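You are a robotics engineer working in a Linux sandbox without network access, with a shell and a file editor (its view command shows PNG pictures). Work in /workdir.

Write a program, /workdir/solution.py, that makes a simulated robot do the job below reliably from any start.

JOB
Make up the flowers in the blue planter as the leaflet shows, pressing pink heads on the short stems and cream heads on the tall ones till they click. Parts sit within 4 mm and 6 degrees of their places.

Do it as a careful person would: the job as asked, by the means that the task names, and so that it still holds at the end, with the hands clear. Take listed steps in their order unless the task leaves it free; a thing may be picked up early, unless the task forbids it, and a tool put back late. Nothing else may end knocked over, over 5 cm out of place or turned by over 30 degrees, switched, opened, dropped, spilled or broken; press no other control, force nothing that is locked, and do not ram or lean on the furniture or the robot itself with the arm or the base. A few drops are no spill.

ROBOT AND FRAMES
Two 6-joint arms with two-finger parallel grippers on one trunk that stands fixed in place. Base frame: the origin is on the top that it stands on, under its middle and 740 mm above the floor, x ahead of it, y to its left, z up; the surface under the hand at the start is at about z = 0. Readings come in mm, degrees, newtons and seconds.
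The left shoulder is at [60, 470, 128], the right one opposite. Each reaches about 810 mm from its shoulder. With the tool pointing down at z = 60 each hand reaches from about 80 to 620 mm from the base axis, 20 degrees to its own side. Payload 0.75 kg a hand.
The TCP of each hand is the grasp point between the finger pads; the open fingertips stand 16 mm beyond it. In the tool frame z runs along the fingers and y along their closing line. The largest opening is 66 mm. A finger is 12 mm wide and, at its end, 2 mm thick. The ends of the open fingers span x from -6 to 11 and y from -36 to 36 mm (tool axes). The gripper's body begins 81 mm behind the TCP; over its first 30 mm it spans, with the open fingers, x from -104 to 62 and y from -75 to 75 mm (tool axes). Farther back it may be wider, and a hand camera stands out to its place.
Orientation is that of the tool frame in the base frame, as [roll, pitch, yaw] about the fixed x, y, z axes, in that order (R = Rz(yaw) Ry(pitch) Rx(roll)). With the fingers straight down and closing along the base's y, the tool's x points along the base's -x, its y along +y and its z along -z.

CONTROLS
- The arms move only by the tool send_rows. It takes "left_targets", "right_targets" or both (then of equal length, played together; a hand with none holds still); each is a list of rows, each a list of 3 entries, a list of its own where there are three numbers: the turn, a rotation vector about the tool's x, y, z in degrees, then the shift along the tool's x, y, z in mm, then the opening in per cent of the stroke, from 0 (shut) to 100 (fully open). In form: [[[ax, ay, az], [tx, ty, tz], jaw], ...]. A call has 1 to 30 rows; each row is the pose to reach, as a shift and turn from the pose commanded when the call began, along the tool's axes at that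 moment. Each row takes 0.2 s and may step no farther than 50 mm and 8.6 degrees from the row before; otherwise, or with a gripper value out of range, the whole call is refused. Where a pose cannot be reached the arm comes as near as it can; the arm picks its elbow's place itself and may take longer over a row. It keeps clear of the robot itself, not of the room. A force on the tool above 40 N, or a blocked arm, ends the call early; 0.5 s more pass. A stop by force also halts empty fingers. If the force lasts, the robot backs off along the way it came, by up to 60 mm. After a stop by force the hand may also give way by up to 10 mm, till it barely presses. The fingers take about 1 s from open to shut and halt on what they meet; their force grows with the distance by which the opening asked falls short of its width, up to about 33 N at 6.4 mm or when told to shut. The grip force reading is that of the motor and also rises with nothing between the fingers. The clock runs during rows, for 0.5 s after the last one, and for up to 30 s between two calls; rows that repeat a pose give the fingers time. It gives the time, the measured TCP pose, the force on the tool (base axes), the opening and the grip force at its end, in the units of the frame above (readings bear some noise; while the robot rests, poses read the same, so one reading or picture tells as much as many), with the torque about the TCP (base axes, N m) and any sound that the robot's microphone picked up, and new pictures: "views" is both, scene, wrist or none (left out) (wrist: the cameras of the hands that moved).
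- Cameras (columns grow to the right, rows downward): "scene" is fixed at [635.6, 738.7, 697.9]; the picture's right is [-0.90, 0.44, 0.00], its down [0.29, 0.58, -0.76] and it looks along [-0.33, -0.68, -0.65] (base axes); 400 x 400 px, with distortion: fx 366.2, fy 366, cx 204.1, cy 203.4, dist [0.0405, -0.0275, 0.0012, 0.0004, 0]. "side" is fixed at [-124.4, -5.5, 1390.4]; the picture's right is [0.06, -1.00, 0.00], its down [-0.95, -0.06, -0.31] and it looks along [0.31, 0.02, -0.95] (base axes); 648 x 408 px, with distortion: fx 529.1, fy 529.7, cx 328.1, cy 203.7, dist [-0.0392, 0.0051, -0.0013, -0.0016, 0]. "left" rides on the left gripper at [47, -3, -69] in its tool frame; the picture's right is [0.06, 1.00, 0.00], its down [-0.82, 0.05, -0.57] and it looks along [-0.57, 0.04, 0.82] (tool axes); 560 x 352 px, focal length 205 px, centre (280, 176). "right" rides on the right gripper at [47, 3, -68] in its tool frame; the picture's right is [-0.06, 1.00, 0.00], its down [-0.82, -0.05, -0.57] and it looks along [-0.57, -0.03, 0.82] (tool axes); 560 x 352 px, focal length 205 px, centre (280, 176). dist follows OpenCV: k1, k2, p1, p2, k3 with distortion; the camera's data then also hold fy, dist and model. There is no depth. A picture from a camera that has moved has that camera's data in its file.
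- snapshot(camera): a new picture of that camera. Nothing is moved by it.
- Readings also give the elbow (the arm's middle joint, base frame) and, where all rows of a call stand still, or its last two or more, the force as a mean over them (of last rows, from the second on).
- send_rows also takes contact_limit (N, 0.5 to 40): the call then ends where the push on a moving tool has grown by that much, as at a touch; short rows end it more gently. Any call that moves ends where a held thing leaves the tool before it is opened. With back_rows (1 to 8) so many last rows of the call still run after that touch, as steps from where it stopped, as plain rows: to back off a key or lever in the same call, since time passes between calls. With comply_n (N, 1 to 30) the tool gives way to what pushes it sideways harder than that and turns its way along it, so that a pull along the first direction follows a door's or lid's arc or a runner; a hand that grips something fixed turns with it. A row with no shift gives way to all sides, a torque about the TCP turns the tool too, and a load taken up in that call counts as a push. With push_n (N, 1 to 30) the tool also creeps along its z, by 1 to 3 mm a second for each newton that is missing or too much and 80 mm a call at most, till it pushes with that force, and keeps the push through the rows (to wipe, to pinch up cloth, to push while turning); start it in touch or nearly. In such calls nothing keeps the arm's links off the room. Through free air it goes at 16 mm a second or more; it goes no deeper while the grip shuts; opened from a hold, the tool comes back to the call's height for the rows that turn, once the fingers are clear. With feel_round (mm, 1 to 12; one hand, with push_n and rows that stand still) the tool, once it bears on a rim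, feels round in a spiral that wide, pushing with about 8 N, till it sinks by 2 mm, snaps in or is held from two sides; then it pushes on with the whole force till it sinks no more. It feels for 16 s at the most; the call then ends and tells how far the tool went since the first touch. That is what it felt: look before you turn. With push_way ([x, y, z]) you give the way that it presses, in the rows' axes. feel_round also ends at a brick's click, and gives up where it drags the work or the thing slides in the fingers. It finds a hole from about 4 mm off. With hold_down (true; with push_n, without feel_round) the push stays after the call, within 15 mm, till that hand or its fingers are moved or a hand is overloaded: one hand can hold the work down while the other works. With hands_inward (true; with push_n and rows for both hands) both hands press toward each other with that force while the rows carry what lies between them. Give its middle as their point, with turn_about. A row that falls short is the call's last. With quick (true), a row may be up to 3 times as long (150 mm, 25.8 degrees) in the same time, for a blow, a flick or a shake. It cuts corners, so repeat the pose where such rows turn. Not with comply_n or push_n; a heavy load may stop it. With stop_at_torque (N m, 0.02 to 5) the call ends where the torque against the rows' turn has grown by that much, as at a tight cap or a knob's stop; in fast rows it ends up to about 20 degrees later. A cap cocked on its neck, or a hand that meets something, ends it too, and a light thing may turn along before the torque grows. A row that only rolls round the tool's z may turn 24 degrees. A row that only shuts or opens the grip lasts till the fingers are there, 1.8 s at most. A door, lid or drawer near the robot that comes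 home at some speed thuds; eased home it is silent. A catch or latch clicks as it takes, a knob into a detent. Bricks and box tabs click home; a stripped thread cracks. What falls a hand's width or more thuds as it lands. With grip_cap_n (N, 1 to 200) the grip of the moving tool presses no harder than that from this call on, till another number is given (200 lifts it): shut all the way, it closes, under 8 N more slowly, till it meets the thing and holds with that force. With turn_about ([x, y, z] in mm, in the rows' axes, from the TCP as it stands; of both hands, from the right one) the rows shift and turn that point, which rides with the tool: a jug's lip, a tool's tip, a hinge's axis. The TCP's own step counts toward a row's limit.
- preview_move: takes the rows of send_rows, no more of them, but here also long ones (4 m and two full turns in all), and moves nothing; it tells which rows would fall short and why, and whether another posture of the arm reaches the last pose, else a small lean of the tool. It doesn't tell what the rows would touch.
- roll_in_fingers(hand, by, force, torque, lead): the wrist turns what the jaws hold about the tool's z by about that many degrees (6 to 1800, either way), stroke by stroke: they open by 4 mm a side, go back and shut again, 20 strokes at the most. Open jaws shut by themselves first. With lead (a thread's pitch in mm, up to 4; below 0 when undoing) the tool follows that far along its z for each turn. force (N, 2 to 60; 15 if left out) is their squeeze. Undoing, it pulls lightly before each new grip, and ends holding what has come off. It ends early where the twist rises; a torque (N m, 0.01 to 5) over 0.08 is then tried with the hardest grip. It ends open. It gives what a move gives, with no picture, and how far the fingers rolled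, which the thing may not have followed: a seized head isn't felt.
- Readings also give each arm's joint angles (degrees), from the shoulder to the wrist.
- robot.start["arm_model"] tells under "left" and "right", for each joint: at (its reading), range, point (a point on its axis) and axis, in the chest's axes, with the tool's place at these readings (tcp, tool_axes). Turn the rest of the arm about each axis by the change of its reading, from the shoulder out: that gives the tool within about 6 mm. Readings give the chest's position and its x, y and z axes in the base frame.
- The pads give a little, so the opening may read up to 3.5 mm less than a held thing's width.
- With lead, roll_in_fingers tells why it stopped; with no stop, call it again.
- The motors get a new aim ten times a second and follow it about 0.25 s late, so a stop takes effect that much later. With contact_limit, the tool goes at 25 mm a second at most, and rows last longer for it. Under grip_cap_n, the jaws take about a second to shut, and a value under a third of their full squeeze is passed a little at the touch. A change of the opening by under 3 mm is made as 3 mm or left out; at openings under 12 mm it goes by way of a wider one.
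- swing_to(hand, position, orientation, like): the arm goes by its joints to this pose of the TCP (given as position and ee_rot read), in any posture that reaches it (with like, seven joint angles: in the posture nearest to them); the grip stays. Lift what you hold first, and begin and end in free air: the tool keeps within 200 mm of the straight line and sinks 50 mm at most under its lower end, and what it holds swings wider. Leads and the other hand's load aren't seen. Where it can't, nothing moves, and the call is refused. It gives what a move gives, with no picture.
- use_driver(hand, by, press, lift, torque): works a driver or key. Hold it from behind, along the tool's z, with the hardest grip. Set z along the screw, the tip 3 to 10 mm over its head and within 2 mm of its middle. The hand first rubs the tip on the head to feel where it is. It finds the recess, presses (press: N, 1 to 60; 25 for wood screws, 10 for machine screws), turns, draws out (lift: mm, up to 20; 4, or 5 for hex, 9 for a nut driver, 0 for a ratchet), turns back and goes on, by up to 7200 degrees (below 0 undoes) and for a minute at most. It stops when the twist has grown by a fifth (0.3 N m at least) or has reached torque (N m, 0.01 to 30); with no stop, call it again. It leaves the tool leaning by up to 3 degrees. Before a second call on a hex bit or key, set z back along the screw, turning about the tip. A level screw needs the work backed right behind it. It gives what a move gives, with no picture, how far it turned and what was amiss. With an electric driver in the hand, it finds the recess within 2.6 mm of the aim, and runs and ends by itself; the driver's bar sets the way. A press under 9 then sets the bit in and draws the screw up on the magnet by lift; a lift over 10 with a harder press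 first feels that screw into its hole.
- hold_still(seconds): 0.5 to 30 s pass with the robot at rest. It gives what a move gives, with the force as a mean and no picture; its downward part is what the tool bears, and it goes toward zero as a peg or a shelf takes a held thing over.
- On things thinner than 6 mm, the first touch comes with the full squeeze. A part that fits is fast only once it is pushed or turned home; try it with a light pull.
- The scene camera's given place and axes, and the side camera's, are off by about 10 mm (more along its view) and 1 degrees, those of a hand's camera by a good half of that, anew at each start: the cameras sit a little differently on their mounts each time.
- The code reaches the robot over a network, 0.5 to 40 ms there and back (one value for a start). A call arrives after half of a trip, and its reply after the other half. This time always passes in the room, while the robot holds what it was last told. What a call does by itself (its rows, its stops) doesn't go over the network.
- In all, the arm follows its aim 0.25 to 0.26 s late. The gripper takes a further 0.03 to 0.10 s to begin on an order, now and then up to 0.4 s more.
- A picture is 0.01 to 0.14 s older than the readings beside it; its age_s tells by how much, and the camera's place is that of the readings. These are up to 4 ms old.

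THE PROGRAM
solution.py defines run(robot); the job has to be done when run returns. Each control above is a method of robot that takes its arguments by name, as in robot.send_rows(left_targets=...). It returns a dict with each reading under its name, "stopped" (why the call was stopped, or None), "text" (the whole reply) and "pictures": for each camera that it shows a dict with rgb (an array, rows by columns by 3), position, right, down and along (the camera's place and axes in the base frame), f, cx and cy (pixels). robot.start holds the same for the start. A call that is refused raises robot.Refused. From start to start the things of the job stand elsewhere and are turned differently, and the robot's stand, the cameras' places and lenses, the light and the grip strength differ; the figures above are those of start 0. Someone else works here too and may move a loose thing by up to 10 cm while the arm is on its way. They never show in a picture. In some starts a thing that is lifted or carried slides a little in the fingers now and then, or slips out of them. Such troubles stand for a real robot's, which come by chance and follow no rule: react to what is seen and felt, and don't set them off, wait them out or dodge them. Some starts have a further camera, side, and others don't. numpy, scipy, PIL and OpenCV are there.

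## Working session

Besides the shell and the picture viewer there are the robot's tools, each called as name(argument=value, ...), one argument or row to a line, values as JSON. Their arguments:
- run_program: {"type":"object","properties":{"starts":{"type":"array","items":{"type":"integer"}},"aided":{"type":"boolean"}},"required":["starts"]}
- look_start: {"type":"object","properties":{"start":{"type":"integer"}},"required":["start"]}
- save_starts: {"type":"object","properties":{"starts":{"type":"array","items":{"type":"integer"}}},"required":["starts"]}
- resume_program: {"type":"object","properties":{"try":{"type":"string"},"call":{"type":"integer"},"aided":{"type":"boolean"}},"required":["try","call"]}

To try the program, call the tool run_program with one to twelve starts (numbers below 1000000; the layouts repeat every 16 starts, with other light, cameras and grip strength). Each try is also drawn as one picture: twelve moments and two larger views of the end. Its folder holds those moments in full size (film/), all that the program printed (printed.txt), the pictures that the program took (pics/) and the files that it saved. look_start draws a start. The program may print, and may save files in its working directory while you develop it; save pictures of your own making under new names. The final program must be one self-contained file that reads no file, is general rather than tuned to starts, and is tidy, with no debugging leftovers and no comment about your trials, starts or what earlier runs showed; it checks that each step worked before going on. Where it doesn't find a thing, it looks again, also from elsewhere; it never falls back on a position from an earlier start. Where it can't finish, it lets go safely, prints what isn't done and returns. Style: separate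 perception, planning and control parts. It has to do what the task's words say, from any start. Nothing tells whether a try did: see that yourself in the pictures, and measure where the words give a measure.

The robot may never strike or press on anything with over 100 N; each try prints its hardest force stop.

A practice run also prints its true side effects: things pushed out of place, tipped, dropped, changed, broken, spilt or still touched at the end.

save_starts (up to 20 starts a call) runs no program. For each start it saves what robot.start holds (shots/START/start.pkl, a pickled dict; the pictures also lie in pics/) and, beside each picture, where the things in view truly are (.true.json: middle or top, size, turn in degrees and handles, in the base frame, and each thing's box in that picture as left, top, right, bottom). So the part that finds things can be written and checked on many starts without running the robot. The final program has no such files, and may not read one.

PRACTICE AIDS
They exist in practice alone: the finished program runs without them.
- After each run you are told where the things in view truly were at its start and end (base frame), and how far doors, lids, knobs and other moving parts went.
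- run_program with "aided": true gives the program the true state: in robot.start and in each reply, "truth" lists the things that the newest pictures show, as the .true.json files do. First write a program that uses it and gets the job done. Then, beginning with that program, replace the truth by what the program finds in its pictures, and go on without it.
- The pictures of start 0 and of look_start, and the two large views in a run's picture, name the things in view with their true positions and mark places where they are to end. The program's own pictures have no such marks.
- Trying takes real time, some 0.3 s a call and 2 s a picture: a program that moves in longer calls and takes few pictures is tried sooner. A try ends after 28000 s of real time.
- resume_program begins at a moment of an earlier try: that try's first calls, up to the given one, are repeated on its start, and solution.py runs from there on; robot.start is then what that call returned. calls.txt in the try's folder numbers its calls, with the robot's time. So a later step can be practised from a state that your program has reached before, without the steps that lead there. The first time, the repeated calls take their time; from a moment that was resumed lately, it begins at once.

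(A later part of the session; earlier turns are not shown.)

```bash
cd /workdir && cat src/c_calib.py src/d_fit.py
```

```text
from b_parts import *
# ======================================================================================
# Perception: cameras and their calibration
# ======================================================================================


class View:
    """A picture of a hand camera with the readings that go with it."""

    def __init__(self, models, hand, reply):
        picture = reply['pictures'][hand]
        self.models, self.model, self.hand = models, models[hand], hand
        self.openings = {name: reply[name + '_width'] for name in SIDE}
        self.joints = {name: read_joints(reply, name) for name in SIDE}
        self.rgb = np.ascontiguousarray(picture['rgb'])
        self.focal = float(picture['f'])
        self.centre = np.array([picture['cx'], picture['cy']], float) - 0.5
        self.height, self.width = self.rgb.shape[:2]
        self.cache = {}
        self.update()

    def update(self):
        self.tool = self.model.tool(self.joints[self.hand])
        self.camera = self.tool @ self.model.mount

    @property
    def eye(self):
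        return self.camera[:3, 3]

    def project(self, points):
        """Pixels and depths of points in the base frame."""
        local = (np.asarray(points, float) - self.eye) @ self.camera[:3, :3]
        depth = local[..., 2]
        return self.centre + self.focal * local[..., :2] / np.maximum(depth, 1e-3)[..., None], depth

    def local_rays(self, pixels):
        flat = (np.asarray(pixels, float) - self.centre) / self.focal
        return np.concatenate([flat, np.ones_like(flat[..., :1])], -1)

    def rays(self, pixels):
        return unit(self.local_rays(pixels) @ self.camera[:3, :3].T)

    def on_level(self, pixels, z):
        """Where the pixels' rays meet the level z; far away if they point upward."""
        rays = self.rays(pixels)
        return self.eye + rays * ((z - self.eye[2]) / np.minimum(rays[..., 2], -1e-3))[..., None]


def meet(eyes, rays):
    """The point nearest to several rays."""
    across = np.eye(3) - rays[..., :, None] * rays[..., None, :]
    return np.linalg.solve(across.sum(-3) + 1e-9 * np.eye(3), (across @ eyes[..., None]).sum(-3))[..., 0]


def features(view):
    if 'features' not in view.cache:
        grey = cv2.cvtColor(view.rgb, cv2.COLOR_RGB2GRAY)
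        sift = cv2.SIFT_create(nfeatures=900, contrastThreshold=0.012, enable_precise_upscale=True)
        points, words = sift.detectAndCompute(grey, None)
        if words is None:
            points, words = [], np.zeros((0, 128), np.float32)
        pixels = np.array([p.pt for p in points]).reshape(-1, 2)
        view.cache['features'] = pixels, np.sqrt(words / np.maximum(words.sum(1, keepdims=True), 1))
    return view.cache['features']


def match(a, b):
    """Index pairs of features that are each other's clear best match."""
    (pixels_a, words_a), (pixels_b, words_b) = features(a), features(b)
    if min(len(words_a), len(words_b)) < 3:
        return np.zeros((0, 2), int)
    alike = words_a @ words_b.T
    best = alike.argmax(1)
    apart = 1 - np.partition(alike, -2, axis=1)[:, -2:]
    good = (apart[:, 1] < 0.62 * apart[:, 0]) & (alike.argmax(0)[best] == np.arange(len(best)))
    on_fingers = (a.hand == b.hand) & (norm(pixels_a - pixels_b[best]) < 6)
    return np.c_[np.arange(len(best)), best][good & ~on_fingers]


class Calibration:
    """Fits both arms' errors so that features seen in several pictures agree on where they are."""

    def __init__(self, models, views):
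        self.models, self.views = models, views
        self.spread = np.tile(ArmModel.SPREAD, len(models))
        counts = [len(features(v)[0]) for v in views]
        first = np.r_[0, np.cumsum(counts)]
        self.owner = np.repeat(np.arange(len(views)), counts)
        self.local = np.vstack([v.local_rays(features(v)[0]) for v in views])
        self.pairs = np.vstack([match(views[i], views[j]) + first[[i, j]]
                                for i, j in itertools.combinations(range(len(views)), 2)])
        self.points, self.miss = np.zeros((0, 3)), np.inf

    def cameras(self, x):
        for model, errors in zip(self.models, np.split(x * self.spread, len(self.models))):
            model.set_errors(errors)
        for view in self.views:
            view.update()
        return np.array([v.camera for v in self.views])

    def nudged_cameras(self, x):
        nudged = [self.cameras(x + step) for step in 1e-3 * np.eye(len(x))]
        return nudged, self.cameras(x)

    def pair_misses(self, cameras):
        """How many pixels each matched pair lies off its epipolar plane."""
        rays = unit(np.einsum('nij,nj->ni', cameras[self.owner, :3, :3], self.local))
        a, b = self.pairs.T
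        base = unit(cameras[self.owner[a], :3, 3] - cameras[self.owner[b], :3, 3])
        plane_a, plane_b = np.cross(base, rays[a]), np.cross(base, rays[b])
        return self.views[0].focal * (plane_a * rays[b]).sum(1) / np.hypot(norm(plane_a), norm(plane_b) + 0.02)

    def fit_pairs(self):
        x = np.zeros(len(self.spread))
        for scale in (10, 8, 5, 3, 2, 1.2, 0.8, 0.6):
            nudged, cameras = self.nudged_cameras(x)
            miss = self.pair_misses(cameras)
            slope = np.stack([(self.pair_misses(c) - miss) / 1e-3 for c in nudged], 1)
            weight = 1 / (1 + (miss / scale) ** 2) ** 2 / (2 * scale) ** 2
            x -= np.linalg.solve(slope.T @ (slope * weight[:, None]) + np.eye(len(x)), slope.T @ (weight * miss) + x)
        return x, np.abs(self.pair_misses(self.cameras(x))) < 1.0

    def tracks(self, good, cameras):
        """Chains the good pairs into tracks; gives their features, each one's track, and the points."""
        links = self.pairs[good]
        label = np.arange(len(self.owner))
        for _ in range(8):
            low = label[links].min(1)
            np.minimum.at(label, links[:, 0], low)
            np.minimum.at(label, links[:, 1], low)
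        seen, track, points = [], [], []
        for name in np.flatnonzero(np.bincount(label) >= 3):
            members = np.flatnonzero(label == name)
            at = cameras[self.owner[members]]
            rays = unit(np.einsum('nij,nj->ni', at[:, :3, :3], self.local[members]))
            point = meet(at[:, :3, 3], rays)
            toward = point - at[:, :3, 3]
            near = (norm(unit(toward) - rays) < 0.012) & (norm(toward) > 60) & (norm(toward) < 1200)
            if near.sum() >= 3 and (rays[near] @ rays[near].T).min() < np.cos(10 * DEG):
                seen += list(members[near])
                track += [len(points)] * near.sum()
                points.append(point)
        return np.array(seen, int), np.array(track, int), np.array(points)

    def fit(self):
        """Runs the fit; true if enough features agree."""
        x, good = self.fit_pairs()
        seen, track, points = self.tracks(good, self.cameras(x))
        if len(points) < 60:
            return False

        def misses(cameras, places):
            at = cameras[self.owner[seen]]
            local = np.einsum('nji,nj->ni', at[:, :3, :3], places[track] - at[:, :3, 3])
            return self.views[0].focal * (local[:, :2] / local[:, 2:] - self.local[seen, :2])

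        for _ in range(5):
            nudged, cameras = self.nudged_cameras(x)
            miss = misses(cameras, points)
            weight = (1 / np.sqrt(1 + (norm(miss) / 0.5) ** 2) / 0.8)[:, None, None]
            by_x = weight * np.stack([(misses(c, points) - miss) / 1e-3 for c in nudged], -1)
            by_point = weight * np.stack([(misses(cameras, points + 0.01 * e) - miss) / 0.01 for e in np.eye(3)], -1)
            pulled = weight * miss[..., None]
            own = np.zeros((len(points), 3, 4 + len(x)))
            np.add.at(own, track, np.swapaxes(by_point, 1, 2) @ np.concatenate([by_point, pulled, by_x], -1))
            solved = np.linalg.solve(own[..., :3] + 1e-6 * np.eye(3), own[..., 3:])
            flat = by_x.reshape(-1, len(x))
            taken = np.einsum('nki,nkj->ij', own[..., 4:], solved)
            step = -np.linalg.solve(flat.T @ flat - taken[:, 1:] + np.eye(len(x)),
                                    flat.T @ pulled.ravel() - taken[:, 0] + x)
            x += step
            points -= solved[..., 0] + solved[..., 1:] @ step
        miss = norm(misses(self.cameras(x), points))
        self.points = points[np.bincount(track, miss) / np.bincount(track) < 0.7]
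        self.miss = float(np.median(miss))
        return self.miss < 1.0
from c_calib import *
# ======================================================================================
# Perception: colours, and fitting a part's outline to pictures
# ======================================================================================


def ramp(value, low, high):
    return np.clip((value - low) / (high - low), 0, 1)


def sample(image, pixels):
    """The image's values at a table of pixels; zero outside it."""
    return cv2.remap(image, pixels.astype(np.float32), None, cv2.INTER_LINEAR)


def clear_mask(view):
    """One where the camera sees past its own fingers, else zero."""
    if 'clear' not in view.cache:
        mask = np.ones((view.height, view.width), np.uint8)
        for side in (-1, 1):
            cuts = [[[x, side * (view.openings[view.hand] / 2 + y), z] for x in (low, high) for y in (inner, outer)]
                    for z, low, high, inner, outer in np.vstack([[16.5, -3, 9, 0, 2], FINGER])]
            pixels = view.project(carry(view.tool, cuts))[0].astype(np.int32)
            for pair in zip(pixels, pixels[1:]):
                cv2.fillConvexPoly(mask, cv2.convexHull(np.vstack(pair)), 0)
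        view.cache['clear'] = cv2.erode(mask, np.ones((3, 3), np.uint8), borderValue=0).astype(np.float32)
    return view.cache['clear']


def measure_table_colour(views):
    """The median colour of the work area, which is mostly bare table, in one camera's pictures."""
    spots = np.stack(np.meshgrid(np.arange(0, 520, 13), np.arange(-520, 520, 13), 0), -1)[:, :, 0]
    seen = []
    for view in views:
        pixels = view.project(spots)[0]
        seen.append(sample(view.rgb, pixels)[sample(clear_mask(view), pixels) == 1])
    return np.maximum(np.median(np.vstack(seen), 0), 1)


def tints(view):
    """Brightness, greenness and coolness of each pixel, all relative to the table."""
    if 'tints' not in view.cache:
        smooth = cv2.GaussianBlur(view.rgb.astype(np.float32), (0, 0), 0.6)
        red, green, blue = cv2.split(np.log(smooth / view.model.table_colour.astype(np.float32) + 0.06))
        view.cache['tints'] = green, 1.45 * green - red - 0.45 * blue, blue - 0.55 * green - 0.45 * red
    return view.cache['tints']


def standing_out(light):
    """How much brighter or darker each pixel is than its wider surroundings."""
    small = np.clip(128 + 64 * light[::4, ::4], 0, 255).astype(np.uint8)
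    return light - (cv2.resize(cv2.medianBlur(small, 25), light.shape[::-1]) - np.float32(128)) / 64


COLOURS = {
    'green': lambda light, green, cool: np.clip(green / 0.4, -0.1, 1.3),
    'stalk': lambda light, green, cool: ramp(green, 0.08, 0.2) * ramp(green - 0.8 * cool, 0.14, 0.28),
    'leaf': lambda light, green, cool: ramp(green, 0.07, 0.14) * ramp(0.8 * cool - green, -0.4, -0.22),
    'yellow': lambda light, green, cool: ramp(green, 0.08, 0.2) * np.minimum(np.exp(light), 1.3),
    'pink': lambda light, green, cool: ramp(-green, 0.08, 0.4),
    'cream': lambda light, green, cool: ramp(np.abs(standing_out(light) + 0.05), 0.12, 0.3) * ramp(green, -0.3, -0.15),
    'blue': lambda light, green, cool: ramp(cool, 0.2, 0.4) * ramp(light, -1.6, -1.2),
    'oak': lambda light, green, cool: ramp(-cool, 0.04, 0.16) * ramp(-np.abs(green), -0.2, -0.1),
    'dark': lambda light, green, cool: ramp(cv2.dilate(light, np.ones((9, 9))) - light, 0.15, 1.0),
}


def colour_map(view, colour):
    if colour not in view.cache:
        view.cache[colour] = COLOURS[colour](*tints(view))
    return view.cache[colour]


def outline(view, frame, shape, above=-np.inf, screens=(), spacing=2.0):
    """For each coloured piece: points of its visible outline, their pixels and outward normals."""
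    hulls = []
    for piece in shape:
        corners = carry(frame, piece.corners)
        pixels, depth = view.project(corners)
        facing = unit(view.eye - corners.mean(0)) @ frame[:3, 2]
        if piece.colour is None and depth.min() <= 15 < depth.max():
            return
        if depth.min() > 15 and (facing > 0.35 or not piece.mark):
            order = cv2.convexHull(pixels.astype(np.float32), returnPoints=False)[:, 0]
            sides = pixels[np.roll(order, -1)] - pixels[order]
            hulls.append((piece, corners[order], pixels[order], depth[order], sides,
                          unit(sides)[:, ::-1] * [1, -1], norm(corners.mean(0) - view.eye)))
    for piece, corners, pixels, depth, sides, normals, distance in hulls:
        if piece.colour is None:
            continue
        reached = np.r_[0, np.cumsum(norm(sides))]
        at = np.linspace(0, reached[-1], int(np.clip(reached[-1] / spacing, 8, 160)), endpoint=False) + 1e-3
        k = np.searchsorted(reached[1:-1], at)
        share = ((at - reached[k]) / norm(sides)[k])[:, None]
        spots, after = pixels[k] + share * sides[k], (k + 1) % len(pixels)
        share = share / (share + (1 - share) * (depth[after] / depth[k])[:, None])
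        points = corners[k] + share * (corners[after] - corners[k])
        shown = (sample(clear_mask(view), spots[None])[0] == 1) & (points[:, 2] > above)
        for other, _, its_pixels, _, _, its_normals, its_distance in hulls:
            hides = other.colour in (piece.colour, None) or its_distance < distance or other.colour == 'green'
            if hides and other is not piece and not other.mark and not piece.mark:
                shown &= ((spots[:, None] - its_pixels) * its_normals).sum(2).max(1) > 1
        if screens and shown.any():
            shown[shown] = in_sight(view.eye, points[shown], screens)
        if shown.any():
            yield piece, points[shown], spots[shown], normals[k][shown]


def find_edges(view, colour, pixels, normals, reach):
    """How far along each normal the colour ends, and how clearly (0 to 1)."""
    steps = np.arange(-np.ceil(reach) - 2, np.ceil(reach) + 2.1, 0.5)
    line = pixels[:, None] + steps[:, None] * normals[:, None]
    amount, clear = sample(colour_map(view, colour), line), sample(clear_mask(view), line)
    drop = np.clip(amount[:, :-6] - amount[:, 6:], 0, 1) * (clear[:, :-6] * clear[:, 6:] == 1)
    rgb = sample(view.rgb, line).astype(float)
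    change, steps = norm(rgb[:, 4:-2] - rgb[:, 2:-4]), steps[3:-3]
    best = (drop * np.sqrt(change) / (1 + (steps / reach) ** 2)).argmax(1)
    near = (np.abs(steps - steps[best, None]) < 1.1) * (change ** 3 + 1e-6)
    return near @ steps / near.sum(1), ramp(drop[np.arange(len(best)), best], 0.15, 0.5)


class Fit:
    """A part's frame, fitted so that its outline lies on the edges in the pictures.

    spread tells how far it may shift (mm) and turn (degrees) about the pivot, along the given axes.
    With a carrier (a function of the view) the frame is one relative to what that gives.
    Only what lies above the given level, and behind none of the screens (solids), counts.
    """

    def __init__(self, shape, frame, views, spread, pivot=(0, 0, 0), axes=np.eye(3), carrier=None,
                 above=-np.inf, screens=()):
        self.shape, self.views, self.carrier = shape, views, carrier or (lambda view: np.eye(4))
        self.screens = screens
        self.first, self.axes, self.pivot, self.above = frame, axes, carry(frame, pivot), above
        self.spread = np.array(spread, float) * [1, 1, 1, DEG, DEG, DEG]
        self.frame, self.moved = frame, np.zeros(6)
        self.agreement, self.count, self.doubt = 0.0, 0, np.diag(self.spread ** 2)

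    def run(self, reach=6.0):
        """Edges are first sought within reach (mm), then ever nearer."""
        while True:
            self.step(reach)
            if reach < 0.8:
                return self
            reach *= 0.55

    def step(self, reach):
        rows, misses, weights, hits = [], [], [], []
        for view in self.views:
            base = self.carrier(view)
            axes, pivot = base[:3, :3] @ self.axes, carry(base, self.pivot + self.axes @ self.moved[:3])
            for piece, points, pixels, normals in outline(view, base @ self.frame, self.shape, self.above, self.screens):
                depth = view.project(points)[1]
                span = np.clip(reach * view.focal / depth.mean(), 1.5, 30)
                miss, clearness = find_edges(view, piece.colour, pixels, normals, span)
                away = -(normals * (pixels - view.centre)).sum(1)
                slope = np.c_[view.focal * normals, away] / depth[:, None] @ view.camera[:3, :3].T
                rows.append(np.c_[slope @ axes, np.cross(points - pivot, slope) @ axes] * self.spread)
                misses.append(miss)
                weights.append(clearness / (1 + (1.6 * miss / span) ** 2) ** 2 / (0.7 * span) ** 2)
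                hits.append(clearness * (np.abs(miss) < 1.5))
        if not rows:
            return
        rows, misses, weights, hits = map(np.concatenate, (rows, misses, weights, hits))
        firmness = rows.T @ (rows * weights[:, None]) + np.eye(6)
        self.moved += self.spread * np.linalg.solve(firmness, rows.T @ (weights * misses) - self.moved / self.spread)
        spin = turn(self.axes @ self.moved[3:])
        self.frame = pose(self.pivot + self.axes @ self.moved[:3] - spin @ self.pivot, spin) @ self.first
        self.agreement, self.count = hits.mean(), hits.sum()
        self.doubt = np.linalg.inv(firmness) * np.outer(self.spread, self.spread)

    def doubt_at(self, point):
        """The covariance of a point of the part, along the axes that its frame is given in."""
        lever = carry(self.frame, point) - self.pivot - self.axes @ self.moved[:3]
        slope = np.c_[self.axes, np.cross(self.axes.T, lever).T]
        return slope @ self.doubt @ slope.T
```

```bash
cd /workdir && cat src/e_find.py
```

```text
from d_fit import *
# ======================================================================================
# Perception: finding the parts
# ======================================================================================

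LEAST_AGREEMENT = 0.35


def open_mask(view):
    """One where neither the fingers nor an arm are in the camera's way, else zero."""
    mask = clear_mask(view).astype(np.uint8)
    for hand, model in view.models.items():
        centres, radii = model.balls(view.joints[hand], view.openings[hand])
        first = HAND_BALLS if hand == view.hand else 0
        for pixel, depth, radius in zip(*view.project(centres[first:]), radii[first:]):
            if depth > radius and np.abs(pixel).max() < 2000:
                size = 1.1 * radius * view.focal / depth * np.sqrt(norm(view.local_rays(pixel)))
                cv2.circle(mask, pixel.astype(int), int(size + 2), 0, -1)
    return mask


class Evidence:
    """Tells for points in space by how many pictures a colour is borne out there, less those that deny it."""

    NEUTRAL, SCALE = 70, 200.0

    def __init__(self, views):
        self.views, self.maps = views, {}
        for view in views:
            mask = open_mask(view)
            for colour in ('stalk', 'leaf', 'pink', 'cream', 'oak', 'blue'):
                amount = (self.SCALE * COLOURS[colour](*tints(view))).astype(np.uint8)
                self.maps.setdefault(colour, []).append(np.where(mask, amount, np.uint8(self.NEUTRAL)))
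            view.cache.pop('tints')

    def support(self, colour, points, slack=0, shown=None):
        """slack widens the colour by so many pixels; shown(eye) tells which points a camera can see."""
        flat = np.zeros(((points.size // 1500 + 1) * 500, 3), np.float32)
        flat[:points.size // 3] = points.reshape(-1, 3)
        total = np.zeros(points.shape[:-1], np.float32)
        for view, image in zip(self.views, self.maps[colour]):
            if slack:
                image = cv2.dilate(image, np.ones((2 * slack + 1, 2 * slack + 1), np.uint8))
            x, y, depth = cv2.split(cv2.transform(flat.reshape(-1, 500, 3), inverse(view.camera)[:3]))
            scale = np.float32(view.focal) / np.maximum(depth, np.float32(1e-3))
            amount = cv2.remap(image, x * scale + np.float32(view.centre[0]), y * scale + np.float32(view.centre[1]),
                               cv2.INTER_LINEAR, borderValue=self.NEUTRAL)
            vote = (amount - np.float32(self.NEUTRAL)) * np.minimum(scale * 2.3, 1) ** 2 * (depth > 40)
            total += vote.ravel()[:total.size].reshape(total.shape) * (1 if shown is None else shown(view.eye))
        return total / self.SCALE

    def peaks(self, colour, low, high, least):
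        """Points of a 3 mm lattice with at least this support."""
        coarse = lattice(low, high, 9.0).reshape(-1, 3)
        coarse = coarse[self.support(colour, coarse, 4) > least]
        fine = (coarse[:, None] + lattice([-3] * 3, [3] * 3, 3.0).reshape(-1, 3)).reshape(-1, 3)
        return fine[self.support(colour, fine) > least]

    def explain(self, thing):
        """Makes the pixels that a known thing covers count neither for nor against anything else."""
        for k, view in enumerate(self.views):
            for piece in SHAPES[thing.kind]:
                pixels, depth = view.project(carry(thing.frame, piece.corners))
                if depth.min() > 20:
                    hull = cv2.convexHull(pixels.astype(np.float32)).round().astype(np.int32)
                    for images in self.maps.values():
                        cv2.fillConvexPoly(images[k], hull, self.NEUTRAL)
                        cv2.polylines(images[k], [hull], True, self.NEUTRAL, 4)


def fit_thing(thing, views, reach, slack=1.0, screens=()):
    """Fits a loose thing to the views that see it best; slack scales how far it may be off."""
    def closeness(view):
        pixel, depth = view.project(thing.middle)
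        return (depth > 30) * sample(clear_mask(view), pixel[None, None])[0, 0] / norm(view.eye - thing.middle)

    spread = {'planter': [4, 4, 1, 0.2, 0.2, 2], 'block': [4, 4, 2, 1, 1, 2]}.get(thing.kind, [3, 3, 3, 4, 4, 0.1])
    above = -np.inf
    if thing.kind == 'planter':
        above = thing.at(35)[2]
    elif 'stem' in thing.kind and thing.axis[2] > 0.95:
        above = thing.at(55)[2]
    best = sorted(views, key=closeness, reverse=True)[:10]
    return Fit(SHAPES[thing.kind], thing.frame, best, slack * np.array(spread),
               (0, 0, LENGTH[thing.kind] / 2), thing.frame[:3, :3], above=above, screens=screens).run(reach)


def best_fit(kind, frames, views, reach, slack):
    fit = max((fit_thing(Thing(kind, frame), views, reach, slack) for frame in frames), key=lambda f: f.agreement)
    return Thing(kind, fit.frame).settled(), fit.agreement


def find_box(evidence, kind, low, high, foot=0.0):
    """The planter or the block, as the patch of its colour and size; None if there is none."""
    colour, size, level = ('blue', PLANTER_SIZE, 36) if kind == 'planter' else ('oak', BLOCK_SIZE, 46)
    spots = lattice([*low[:2], foot + level], [*high[:2], foot + level], 4.0)[:, :, 0]
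    support = np.clip(evidence.support(colour, spots), -2, 2)
    found = []
    for angle in np.arange(0, 180, 4) * DEG:
        local = np.abs(lattice([-160, -160, 0], [160, 160, 0], 4.0)[:, :, 0] @ axis_turn(2, angle))
        outside = (local - size / 2)[..., :2].max(2)
        kernel = (outside < 0) - 0.6 * ((outside > 8) & (outside < 24))
        score = cv2.filter2D(support, -1, kernel / (outside < 0).sum(), borderType=cv2.BORDER_CONSTANT)
        found.append((score.max(), angle, spots.reshape(-1, 3)[score.argmax()] - level * UP))
    score, angle, centre = max(found, key=lambda entry: entry[0])
    if score < 0.7:
        return None
    frames = [pose(centre + shift * heading(angle), axis_turn(2, angle + flip))
              for shift in (0, -14, 14, -28, 28) for flip in (0, np.pi)[:1 + (kind == 'block')]]
    thing, agreement = best_fit(kind, frames, evidence.views, 10, 1.5)
    return thing if agreement > 0.25 else None


def trace_line(evidence, point):
    """The green line through a point: a point on it, its direction, and its two ends from there."""
    ways = sphere_directions(700)
    way = ways[evidence.support('stalk', point + ways[:, None] * np.arange(-6, 43, 4)[:, None]).sum(1).argmax()]
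    along = np.arange(-201, 202, 3.0)
    for _ in range(3):
        across = lattice([-4, -4, 0], [4, 4, 0], 2.0).reshape(-1, 3) @ turn_between(UP, way).T
        spots = point + along[:, None, None] * way + across
        support = evidence.support('stalk', spots)
        summed = np.cumsum(support.max(1) - 0.3 * support[len(along) // 2].max())
        first, last = summed[:len(along) // 2].argmin() + 1, len(along) // 2 + summed[len(along) // 2:].argmax()
        spots, weight = spots[first:last + 1].reshape(-1, 3), np.maximum(support[first:last + 1].ravel(), 1e-3) ** 2
        ends = point + along[[first, last], None] * way
        if along[last] - along[first] < 30:
            break
        middle = np.average(spots, 0, weight)
        way = np.linalg.eigh(np.cov(spots.T, aweights=weight))[1][:, 2]
        point = middle + (point - middle) @ way * way
    return point, way, np.sort((ends - point) @ way)


def name_rod(evidence, point, way, ends):
    """What a green line is: a sprig, a stem or (None) neither."""
    if ends[1] - ends[0] < 40:
        return None, 0
    along = np.arange(-250, 251, 2.0)
    ring = 9 * heading(np.arange(6) * np.pi / 3) @ turn_between(UP, way).T
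    line = point + along[:, None] * way
    stalk, leaves = evidence.support('stalk', line), np.median(evidence.support('leaf', line[:, None] + ring), 1)
    sprigs = []
    for sign in (1, -1):
        for foot in along[np.abs(along - ends[int(sign < 0)]) < 40]:
            height = sign * (along - foot)
            leafy = leaves[(height > 80) & (height < 110)].mean()
            bare = stalk[(height > 0) & (height < BARE_STALK)].mean() - 0.3 * stalk[np.abs(height + 7) < 7].mean()
            sprigs.append((leafy + bare, leafy, upright_frame(point + foot * way, sign * way)))
    _, leafy, frame = max(sprigs, key=lambda entry: entry[0])
    if leafy > 0.3:
        return best_fit('sprig', [frame], evidence.views, 3, 1)
    bottom, top = sorted(point + ends[:, None] * way, key=lambda end: end[2])
    way, length = unit(top - bottom), ends[1] - ends[0]
    between = (LENGTH['short stem'] + LENGTH['tall stem']) / 2
    if way[2] > 0.95 and top[2] > 120:
        kind = 'short stem' if top[2] - 7 < between else 'tall stem'
        return best_fit(kind, [upright_frame(top - LENGTH[kind] * way, way)], evidence.views, 4, 1)
    if length > 100:
        kind = 'short stem' if length < between else 'tall stem'
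        frames = [upright_frame((top + bottom - sign * LENGTH[kind] * way) / 2, sign * way) for sign in (1, -1)]
        return best_fit(kind, frames, evidence.views, 4, 1)
    return None, 0


def name_head(evidence, point, heights):
    """The head that has the point on its axis at one of these heights; None if there is no bowl."""
    axes = np.vstack([UP, -UP, sphere_directions(150)])
    axes, feet = np.vstack([axes] * len(heights)), np.vstack([point - height * axes for height in heights])
    possible = (feet + 25 * axes)[:, 2] > 10
    if not possible.any():
        return None, 0
    axes, feet = axes[possible], feet[possible]
    centres = feet + 25 * axes
    green = (evidence.support('stalk', feet + 37 * axes, 1, lambda eye: (unit(eye - centres) * axes).sum(1) > 0.45)
             + evidence.support('stalk', feet + 5 * axes, 0, lambda eye: (unit(eye - centres) * axes).sum(1) < 0.35))
    rings = np.array([15 * heading(np.arange(8) * np.pi / 4) @ turn_between(UP, axis).T for axis in axes])
    pink, cream = (evidence.support(colour, centres[:, None] + rings).mean(1) for colour in ('pink', 'cream'))
    kind, bowl = ('pink head', pink) if pink.max() > 0.5 * max(cream.max(), 1) else ('cream head', cream)
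    score, frames = np.where(bowl > 0, green + bowl, -np.inf), []
    while len(frames) < 4 and score.max() > 0:
        best = score.argmax()
        frames.append(upright_frame(feet[best], axes[best]))
        score[(axes @ axes[best] > 0.9) & (norm(feet - feet[best]) < 20)] = -np.inf
    return best_fit(kind, frames, evidence.views, 4, 1.5) if frames else (None, 0)


def find_small_parts(evidence, low, high, allowed):
    """Sprigs, stems and heads in a box of space, the clearest first; allowed(points) rules places out."""
    things = []
    for colour, size, heights in (('stalk', 8, (36, 7)), ('pink', 25, (25,))):
        spots = evidence.peaks(colour, low, high, 0.9)
        spots = spots[allowed(spots) & ((colour == 'stalk') | (spots[:, 2] < 90))]
        for _ in range(40):
            support = evidence.support(colour, spots)
            spots, support = spots[support > 0.9], support[support > 0.9]
            if not len(spots):
                break
            spot, thing, agreement = spots[support.argmax()], None, 0
            if colour == 'stalk':
                thing, agreement = name_rod(evidence, *trace_line(evidence, spot))
            if agreement < LEAST_AGREEMENT and spot[2] < 110:
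                near = norm(spots - spot) < size
                thing, agreement = name_head(evidence, np.average(spots[near], 0, support[near] ** 4), heights)
            if agreement >= LEAST_AGREEMENT and not any(thing.same_as(other) for other in things):
                things.append(thing)
                evidence.explain(thing)
            spots = spots[norm(spots - spot) > 1.7 * size]
    return things


def fit_held(held, hand, views, reach, screens=(), loose=1.0):
    """Fits a part in a hand's tool frame; the fingers leave it free only to slide and to swivel between them."""
    spread = np.array([3, 1, 3, 3, 6, 2]) * loose
    grip = carry(inverse(held.frame), [PAD_MIDDLE, 0, 4]) * UP
    return Fit(SHAPES[held.kind], held.frame, views, spread, grip, screens=screens,
               carrier=lambda view: view.models[hand].tool(view.joints[hand])).run(reach)


def find_held(held, hand, views, screens):
    """Like fit_held, but also tries whether the part has swivelled or slid further."""
    best = fit_held(held, hand, views, 6, screens)
    for angle, slide in itertools.product((0, -7, 7, -16, 16, -28, 28, -42, 42), (0, -10)):
        if best.agreement > 0.6:
            break
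        swivel = pose([PAD_MIDDLE, 0, 4], axis_turn(1, angle * DEG)) @ pose([-PAD_MIDDLE, 0, -4])
        other = fit_held(Thing(held.kind, swivel @ held.frame @ pose(slide * UP)), hand, views, 9, screens, 1.5)
        best = other if other.agreement > best.agreement + 0.05 else best
    return best


def fit_base(base, seat, views, reach, screens):
    """Fits the part that another is to go into or onto, minding most what is near the seat."""
    if 'stem' in base.kind:
        return Fit(SHAPES[base.kind], base.frame, views, [3, 3, 3, 1, 1, 0.1], seat,
                   above=carry(base.frame, seat)[2] - 40, screens=screens).run(reach)
    return Fit(SHAPES[base.kind], base.frame, views, [3, 3, 3, 0.4, 0.4, 1], seat, screens=screens,
               above=base.at(LENGTH[base.kind] - 9)[2]).run(reach)


class Gauge:
    """Where a held part's foot has to go, in its arm's own terms.

    Each picture shows both the foot and its seat, so that the errors of the camera's place cancel out;
    what the pictures tell across their lines of sight is put together.
    """

    def __init__(self, held, hand, base, seat):
        self.held, self.hand, self.base, self.seat = held, hand, base, seat
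        self.foot, self.goal, self.doubt = held.at(0), carry(base.frame, seat), 9 * np.eye(3)
        self.base_frame, self.last, self.surprise = base.frame, None, 0.0

    def add(self, view, screens):
        """Takes in a picture of the other hand's camera; false if it doesn't show both parts where expected."""
        tool = view.models[self.hand].tool(view.joints[self.hand])
        part = Fit(SHAPES[self.held.kind], self.held.frame, [view], [3, 3, 3, 2, 2, 1], (0, 0, 20),
                   carrier=lambda _: tool, screens=screens + self.base.solids()).run(4)
        base = fit_base(Thing(self.base.kind, self.base_frame), self.seat, [view], 6,
                        screens + Thing(self.held.kind, tool @ part.frame).solids())
        log('gauge', round(part.agreement, 2), round(part.count), round(base.agreement, 2), round(base.count))  # dev
        show('gauge', (view, tool @ part.frame, part), (view, base.frame, base))  # dev
        if min(part.agreement, base.agreement) < 0.25:
            return False
        foot = carry(tool, self.foot)
        if self.last is not None:
            self.doubt += (0.1 + 0.015 * norm(foot - self.last)) ** 2 * np.eye(3)
        seen = foot - (carry(tool @ part.frame, [0, 0, 0]) - carry(base.frame, self.seat))
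        noise = tool[:3, :3] @ part.doubt_at(np.zeros(3)) @ tool[:3, :3].T + base.doubt_at(self.seat) + 0.02 * np.eye(3)
        across = upright_frame(foot, foot - view.eye)[:3, :2].T
        gain = self.doubt @ across.T @ np.linalg.inv(across @ (self.doubt + noise) @ across.T)
        change = gain @ across @ (seen - self.goal)
        self.goal, self.doubt = self.goal + change, self.doubt - gain @ across @ self.doubt
        self.held.frame = pose(self.foot, part.frame[:3, :3])
        self.base_frame = shifted(base.frame, self.goal - carry(base.frame, self.seat))
        self.last, self.surprise = foot, norm(change)
        log('   goal', self.goal, 'change', change, 'sd', np.sqrt(np.diag(self.doubt)), 'tilt', (tool @ self.held.frame)[:2, 2] / DEG)  # dev
        return True
```

```bash
cd /workdir && cat src/f_room.py; cat src/h_arm.py
```

```text
from e_find import *
# ======================================================================================
# Perception: what else is in the room
# ======================================================================================

WORK_LOW, WORK_HIGH = np.array([-60.0, -600, 0]), np.array([800.0, 830, 200])
CELL = 5.0
PLAN = lattice([-300, -950, 0], [950, 950, 0], CELL)[:, :, 0]
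CLUTTER_HEIGHT, SAFE_HEIGHT = 35.0, 270.0


class Footprint:
    """All that lies over some cells of the plan, up to a height."""

    def __init__(self, cells, height):
        self.apart = CELL * (ndimage.distance_transform_edt(~cells) - ndimage.distance_transform_edt(cells) + cells - 0.5)
        self.low, self.high = np.full(3, -np.inf), np.array([np.inf, np.inf, height])

    def distance(self, points):
        cell = np.clip((points[:, :2] - PLAN[0, 0, :2]) / CELL + 0.5, 0, np.array(self.apart.shape) - 1).astype(int)
        out = np.c_[self.apart[cell[:, 0], cell[:, 1]], points[:, 2] - self.high[2]]
        return norm(np.maximum(out, 0)) + np.minimum(out.max(-1), 0)


def cells_round(points, margin):
    """The cells of the plan within a margin of the points' convex hull."""
    mask = np.ones(PLAN.shape[:2], np.uint8)
    corners = np.round((points[:, :2] - PLAN[0, 0, :2]) / CELL).astype(np.int32)
    cv2.fillConvexPoly(mask, cv2.convexHull(np.ascontiguousarray(corners[:, ::-1])), 0)
    return cv2.distanceTransform(mask, cv2.DIST_L2, 5) * CELL <= margin


def bare_table(views):
    """The cells of the plan that look like the table in most pictures."""
    seen = []
    for view in views:
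        pixels = view.project(PLAN)[0]
        tint = sample(cv2.GaussianBlur(np.dstack(tints(view)), (0, 0), 1), pixels) / np.float32([0.2, 0.045, 0.09])
        seen.append(np.where(sample(open_mask(view), pixels)[..., None] > 0, tint, np.inf).astype(np.float16))
        view.cache.pop('tints')
    seen = np.sort(seen, 0)
    count = np.isfinite(seen).sum(0, keepdims=True)
    usual = np.nan_to_num(np.take_along_axis(seen, count // 2 * (count > 1), 0)[0].astype(float), posinf=99)
    x, y = (PLAN[..., 0] - 300) / 500, PLAN[..., 1] / 850
    terms = np.stack([x ** i * y ** j for i in range(4) for j in range(4 - i)], -1)
    core = np.hypot(x, y) < 0.6
    bare = core & (norm(usual) < 1.3)
    for _ in range(6):
        shading = terms @ np.linalg.lstsq(terms[bare], usual[bare], rcond=None)[0]
        labels = ndimage.label(ndimage.binary_opening(norm(usual - shading) < 1, np.ones((3, 3))))[0]
        bare = np.isin(labels, labels[core & (labels > 0)])
    return bare


def feature_cloud(views):
    """Points in space for all features that two pictures agree on."""
    points = []
    for a, b in itertools.combinations(views, 2):
        pairs = match(a, b)
        rays = np.stack([a.rays(features(a)[0][pairs[:, 0]]), b.rays(features(b)[0][pairs[:, 1]])], 1)
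        eyes = np.broadcast_to([a.eye, b.eye], rays.shape)
        met = meet(eyes, rays)
        sharp = (rays[:, 0] * rays[:, 1]).sum(1) < np.cos(8 * DEG)
        points.append(met[sharp & (norm(unit(met[:, None] - eyes) - rays).max(1) < 0.003)])
    return np.vstack(points)


def largest_cluster(points, gap):
    near = cKDTree(points).query_pairs(gap, output_type='ndarray')
    labels = connected_components(coo_matrix((np.ones(len(near)), near.T), (len(points),) * 2))[1]
    return labels == np.bincount(labels).argmax()


def find_sheets(cloud):
    """Solids for the printed sheets that stand on the table, each folded like a tent."""
    points = np.unique(np.round(cloud[(cloud[:, 2] > 60) & (cloud[:, 2] < 400)] / 5), axis=0) * 5
    chance, sheets = np.random.default_rng(0), []
    while len(points) > 40:
        first = chance.integers(len(points), size=400)
        near = cKDTree(points).query(points[first], 40)[1]
        a, b, c = points[first], points[near[:, 25]], points[near[:, 39]]
        normals = unit(np.cross(b - a, c - a))
        on_plane = (np.abs(normals @ points.T - (normals * a).sum(1)[:, None]) < 6) & (norm(normals) > 0.5)[:, None]
        members = np.flatnonzero(on_plane[on_plane.sum(1).argmax()])
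        for _ in range(3):
            members = members[largest_cluster(points[members], 50)]
            middle = points[members].mean(0)
            normal = np.linalg.svd(points[members] - middle, full_matrices=False)[2][-1]
            face, members = points[members], np.flatnonzero(np.abs((points - middle) @ normal) < 6)
        if len(face) < 40:
            break
        level = unit(np.cross(UP, normal))
        axes = np.c_[level, np.cross(normal, level), normal]
        local = (face - middle) @ axes
        low, high = local.min(0) * [1, 1, 0.5] - [20, 100, 0], local.max(0) * [1, 1, 0.5] + [20, 20, 0]
        front = pose(middle + axes @ (low + high) / 2, axes)
        ridge = pose(middle + high[1] * axes[:, 1] + (low + high)[0] / 2 * level)
        back = ridge @ pose(rotation=axis_turn(2, np.pi)) @ inverse(ridge) @ front
        sheets += [Solid(frame, (high - low) / 2) for frame in (front, back)]
        points = points[clearance(sheets, points, 30) > 25]
    return sheets


class Room:
    """The parts, and everything else that the arms have to keep clear of."""

    TRUNK = [Solid(pose([0, 0, 700]), [0, 0, 700], 35), Solid(pose([0, 0, 50]), [0, 0, 50], 48)] + [
        Solid(pose(shoulder(hand) * [1, 1, 0]), [78, 78, 8], 14) for hand in SIDE]

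    def __init__(self, views):
        self.things, self.in_hand, self.clutter, self.unknown = [], [], None, None
        self.sheets = find_sheets(feature_cloud(views))
        self.covered = ndimage.binary_opening(~bare_table(views), np.ones((7, 7)))

    def may_hold_part(self, points):
        return (clearance(self.sheets, points, 20) > 12) & (norm(points[:, :2]) > 50)

    def mark_out(self):
        """Tells the parts from the clutter, and the work area round them from the unknown beyond it."""
        racked = [thing for thing in self.things if 'stem' in thing.kind and thing.axis[2] > 0.9]
        for thing in self.things:
            if thing not in racked:
                self.covered &= ~cells_round(thing.corners, 15)
        self.covered = ndimage.binary_opening(self.covered, np.ones((6, 6)))
        if racked:
            self.covered |= cells_round(np.array([thing.at(0) for thing in racked]), 28)
        corners = np.vstack([thing.corners for thing in self.things] + [[shoulder(hand) for hand in SIDE]])
        known = cells_round(corners, 190) & (PLAN[..., 0] < max(corners[:, 0].max() + 35, 620)) | (PLAN[..., 0] < 300)
        self.clutter, self.unknown = Footprint(self.covered, CLUTTER_HEIGHT), Footprint(~known, SAFE_HEIGHT)

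    def solids(self, skip=()):
        """Everything but the table and the clutter."""
        return (self.TRUNK + self.sheets + [self.unknown]
                + [solid for thing in self.things if thing not in skip for solid in thing.solids()])

    def of_kind(self, kind):
        return [thing for thing in self.things if thing.kind == kind]

    def arrangement(self):
        """The planter and all that has been fitted into it."""
        return [thing for thing in self.things if thing.fitted or thing.kind == 'planter']

    def move_arrangement(self, thing, frame):
        """Moves the whole arrangement so that one of its parts gets this frame."""
        change = frame @ inverse(thing.frame)
        for member in self.arrangement():
            member.frame = change @ member.frame

    def take_in(self, views, low, high):
        """Finds anew the loose parts whose middles lie in a box of space."""
        def inside(thing):
            return np.all((thing.middle[:2] > low[:2]) & (thing.middle[:2] < high[:2]))

        evidence = Evidence(views)
        seated = any(block.fitted for block in self.of_kind('block'))
        for kind in ('block',) if seated else ('planter', 'block'):
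            known = self.of_kind(kind)
            if kind in self.in_hand or known and not inside(known[0]):
                continue
            found = find_box(evidence, kind, low - 150, high + 150, PLANTER_FLOOR * seated)
            if found and known and known[0] in self.arrangement():
                self.move_arrangement(known[0], laid_level(found.frame, known[0].frame))
            elif found or kind == 'block' and not seated:
                self.things = [thing for thing in self.things if thing not in known] + [found] * bool(found)
        self.things = [thing for thing in self.things if thing.fitted or thing.kind in ('planter', 'block') or not inside(thing)]
        for thing in self.things:
            if thing.kind not in ('planter', 'block'):
                evidence.explain(thing)
        for found in find_small_parts(evidence, low, high, self.may_hold_part):
            if not any(found.same_as(thing) for thing in self.things):
                self.things.append(found)


def laid_level(frame, like):
    """The frame, level and at the height of another, and turned half round if that is more like it."""
    angle = bearing(like[:3, 0]) + wrap(bearing(frame[:3, 0]) - bearing(like[:3, 0]), np.pi)
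    return pose([*frame[:2, 3], like[2, 3]], axis_turn(2, angle))
from g_plan import *
# ======================================================================================
# Control: one arm
# ======================================================================================

ROW_SHIFT, ROW_TURN, ROWS_PER_CALL = 47.0, 8.3 * DEG, 30
JOINT_STIFFNESS = np.array([145, 250, 400, 55, 113, 30]) * 1000.0


class Setback(Exception):
    """A step has not worked; where tells round which point things should be looked at again."""

    def __init__(self, text, where=None):
        super().__init__(text)
        self.where = where


def dead_band(hand, q):
    """The middle and the half width of the lead that each joint's aim needs before the joint moves."""
    _, _, wrist, tool = arm_frames(hand, q)
    reach = (0.6 * wrist[:3, 3] + 0.4 * tool[:3, 3] - shoulder(hand)) @ heading(q[0])
    return (np.array([0, -0.1 - 0.003 * reach, -0.2, 0, -0.05, 0]) * DEG,
            np.array([0.1, 0.1 + 0.0019 * abs(reach), 0.35, 0.2, 0.25, 0.2]) * DEG)


def row_cost(a, b):
    far, angle = pose_gap(a, b)
    return max(far / ROW_SHIFT, angle / ROW_TURN)


class Arm:
    """Moves an arm along paths given in joint readings, leading its soft joints by what they lag."""

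    def __init__(self, link, hand):
        self.link, self.model, self.hand = link, link.models[hand], hand
        self.jaw = 100 * min(self.opening / FULL_OPENING, 1.0)
        self.aim, self.trust_lead = None, False
        self.held = None

    @property
    def q(self):
        return read_joints(self.link.reply, self.hand)

    @property
    def tool(self):
        return self.model.tool(self.q)

    @property
    def opening(self):
        return self.link.reply[self.hand + '_width']

    @property
    def force(self):
        return np.array(self.link.reply[self.hand + '_force'])

    @property
    def load(self):
        return self.held.balls() if self.held else NO_LOAD

    def solids(self):
        return self.model.solids(self.q, self.opening, self.load)

    def take_up_aim(self):
        """Commands the pose at which the arm rests, so that the command is known again."""
        self.aim, self.trust_lead = self.q + dead_band(self.hand, self.q)[0], False
        target = forward(self.hand, self.aim)
        self.link.call('swing_to', hand=self.hand, position=target[:3, 3].tolist(),
                       orientation=Rotation.from_matrix(target[:3, :3]).as_euler('xyz', True).tolist())

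    def aims_for(self, path):
        last = self.q
        middle, half = dead_band(self.hand, last)
        lead = self.aim - last - middle
        side = np.clip(lead / half, -1, 1)
        extra, aims = (lead - side * half) * self.trust_lead, []
        for q in path:
            side = np.clip(side + (q - last) / (0.05 * DEG), -1, 1)
            extra = extra * np.exp(-np.abs(q - last).max() / (60 * DEG))
            middle, half = dead_band(self.hand, q)
            aims.append(q + middle + side * half + extra)
            last = q
        return aims

    def send(self, aims, **options):
        """Sends joint aims as rows; false if the robot cut them short."""
        steps = []
        for before, after in zip([self.aim] + aims, aims):
            count = max(1, int(np.ceil(row_cost(forward(self.hand, before), forward(self.hand, after)))))
            steps += list(np.linspace(before, after, count + 1)[1:])
        for first in range(0, len(steps), ROWS_PER_CALL):
            part = np.array(steps[first:first + ROWS_PER_CALL])
            rows = [[(turn_vector(row[:3, :3]) / DEG).tolist(), row[:3, 3].tolist(), self.jaw]
                    for row in inverse(forward(self.hand, self.aim)) @ forward(self.hand, part)]
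            reply = self.link.call('send_rows', **{self.hand + '_targets': rows}, **options)
            self.aim = part[-1]
            if reply['stopped'] or any('out of reach' in key for key in reply):
                self.aim = None
                return False
        return True

    def follow(self, path, **options):
        """One row for each of the path's postures."""
        if self.aim is None:
            self.take_up_aim()
        done = self.send(self.aims_for(path), **options)
        self.trust_lead = True
        return done

    def travel(self, corners, pace=0.85):
        """Goes through the postures on straight joint lines, easing in and out of each."""
        path = []
        for a, b in zip([self.q] + list(corners), corners):
            fine = np.linspace(a, b, 25)
            tools = forward(self.hand, fine)
            reached = np.cumsum([0] + [max(row_cost(*pair), np.abs(b - a).max() / (240 * DEG), 1e-6)
                                       for pair in zip(tools, tools[1:])])
            count = int(np.ceil(reached[-1] / pace)) + 2
            speed = np.minimum(1, 0.35 * np.minimum(np.arange(1, count + 1), np.arange(count, 0, -1)))
            at = np.cumsum(speed) / speed.sum() * reached[-1]
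            path += list(np.stack([np.interp(at, reached, joint) for joint in fine.T], 1))
        return self.follow(path)

    def go_straight(self, target, step=12.0, **options):
        """Moves the tool on a straight line by step mm a row; false if that can't be done."""
        path = self.model.joints(pose_line(self.tool, target, step), self.q[4] < 0)
        if not np.all(np.abs(np.diff(np.vstack([self.q, path]), axis=0)) < 30 * DEG):
            return False
        return self.follow(path, **options)

    def nudge(self, shift):
        """Shifts the aim a little."""
        if self.aim is None:
            self.take_up_aim()
        return self.send([joints_for(self.hand, shifted(forward(self.hand, self.aim), shift), self.aim[4] < 0)])

    def creep(self, point, goal, way, step=3.0, resistance=8.0):
        """Brings a point of the tool frame to a goal along a way, by steps that also take out the sideways error.

        False if it is held up, that is, if the force against it grows by more than the resistance.
        """
        free = self.force @ way
        for _ in range(30):
            miss = goal - carry(self.tool, point)
            ahead = miss @ way
            log('      creep', miss, self.force)  # dev
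            if ahead < 0.5:
                return True
            if free - self.force @ way > resistance or not self.nudge(0.6 * (miss - ahead * way) + min(ahead + 0.3, step) * way):
                break
        return False

    def lean(self, force):
        """Adds to the joints' aims what it takes for the tool to press by so much more without giving way."""
        q = self.q
        slope = (forward(self.hand, q + 1e-5 * np.eye(6))[:, :3, 3] - forward(self.hand, q)[:3, 3]) / 1e-5
        return self.send([self.aim + slope @ force / JOINT_STIFFNESS] * 2)

    def grip(self, opening):
        """Sets the fingers to an opening in mm; 0 shuts them with full force."""
        if self.aim is None:
            self.take_up_aim()
        self.jaw = float(np.clip(100 * opening / FULL_OPENING, 0, 100))
        self.send([self.aim] * 3)

    def push_down(self, force, rows=3, **options):
        """Lets the tool creep downward until it presses with the force."""
        if self.aim is None:
            self.take_up_aim()
        way = forward(self.hand, self.aim)[:3, :3].T @ -UP
        self.send([self.aim] * rows, push_n=force, push_way=way.tolist(), **options)
        self.aim = None

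    def look(self):
        return View(self.link.models, self.hand, self.link.picture(self.hand))


class Link:
    """The robot, with its latest readings and a count of the clicks that it has heard."""

    def __init__(self, robot):
        self.robot, self.reply, self.clicks = robot, robot.start, 0
        self.models = {hand: ArmModel(hand, robot.start) for hand in SIDE}

    def call(self, name, **arguments):
        try:
            self.reply = getattr(self.robot, name)(**arguments)
        except self.robot.Refused as refusal:
            raise Setback(f'the robot refused a move: {refusal}') from None
        self.clicks += any(word in str(self.reply.get('heard')) for word in ('snap', 'click'))
        return self.reply

    def picture(self, camera):
        self.reply = {**self.reply, **self.robot.snapshot(camera=camera)}
        return self.reply
```

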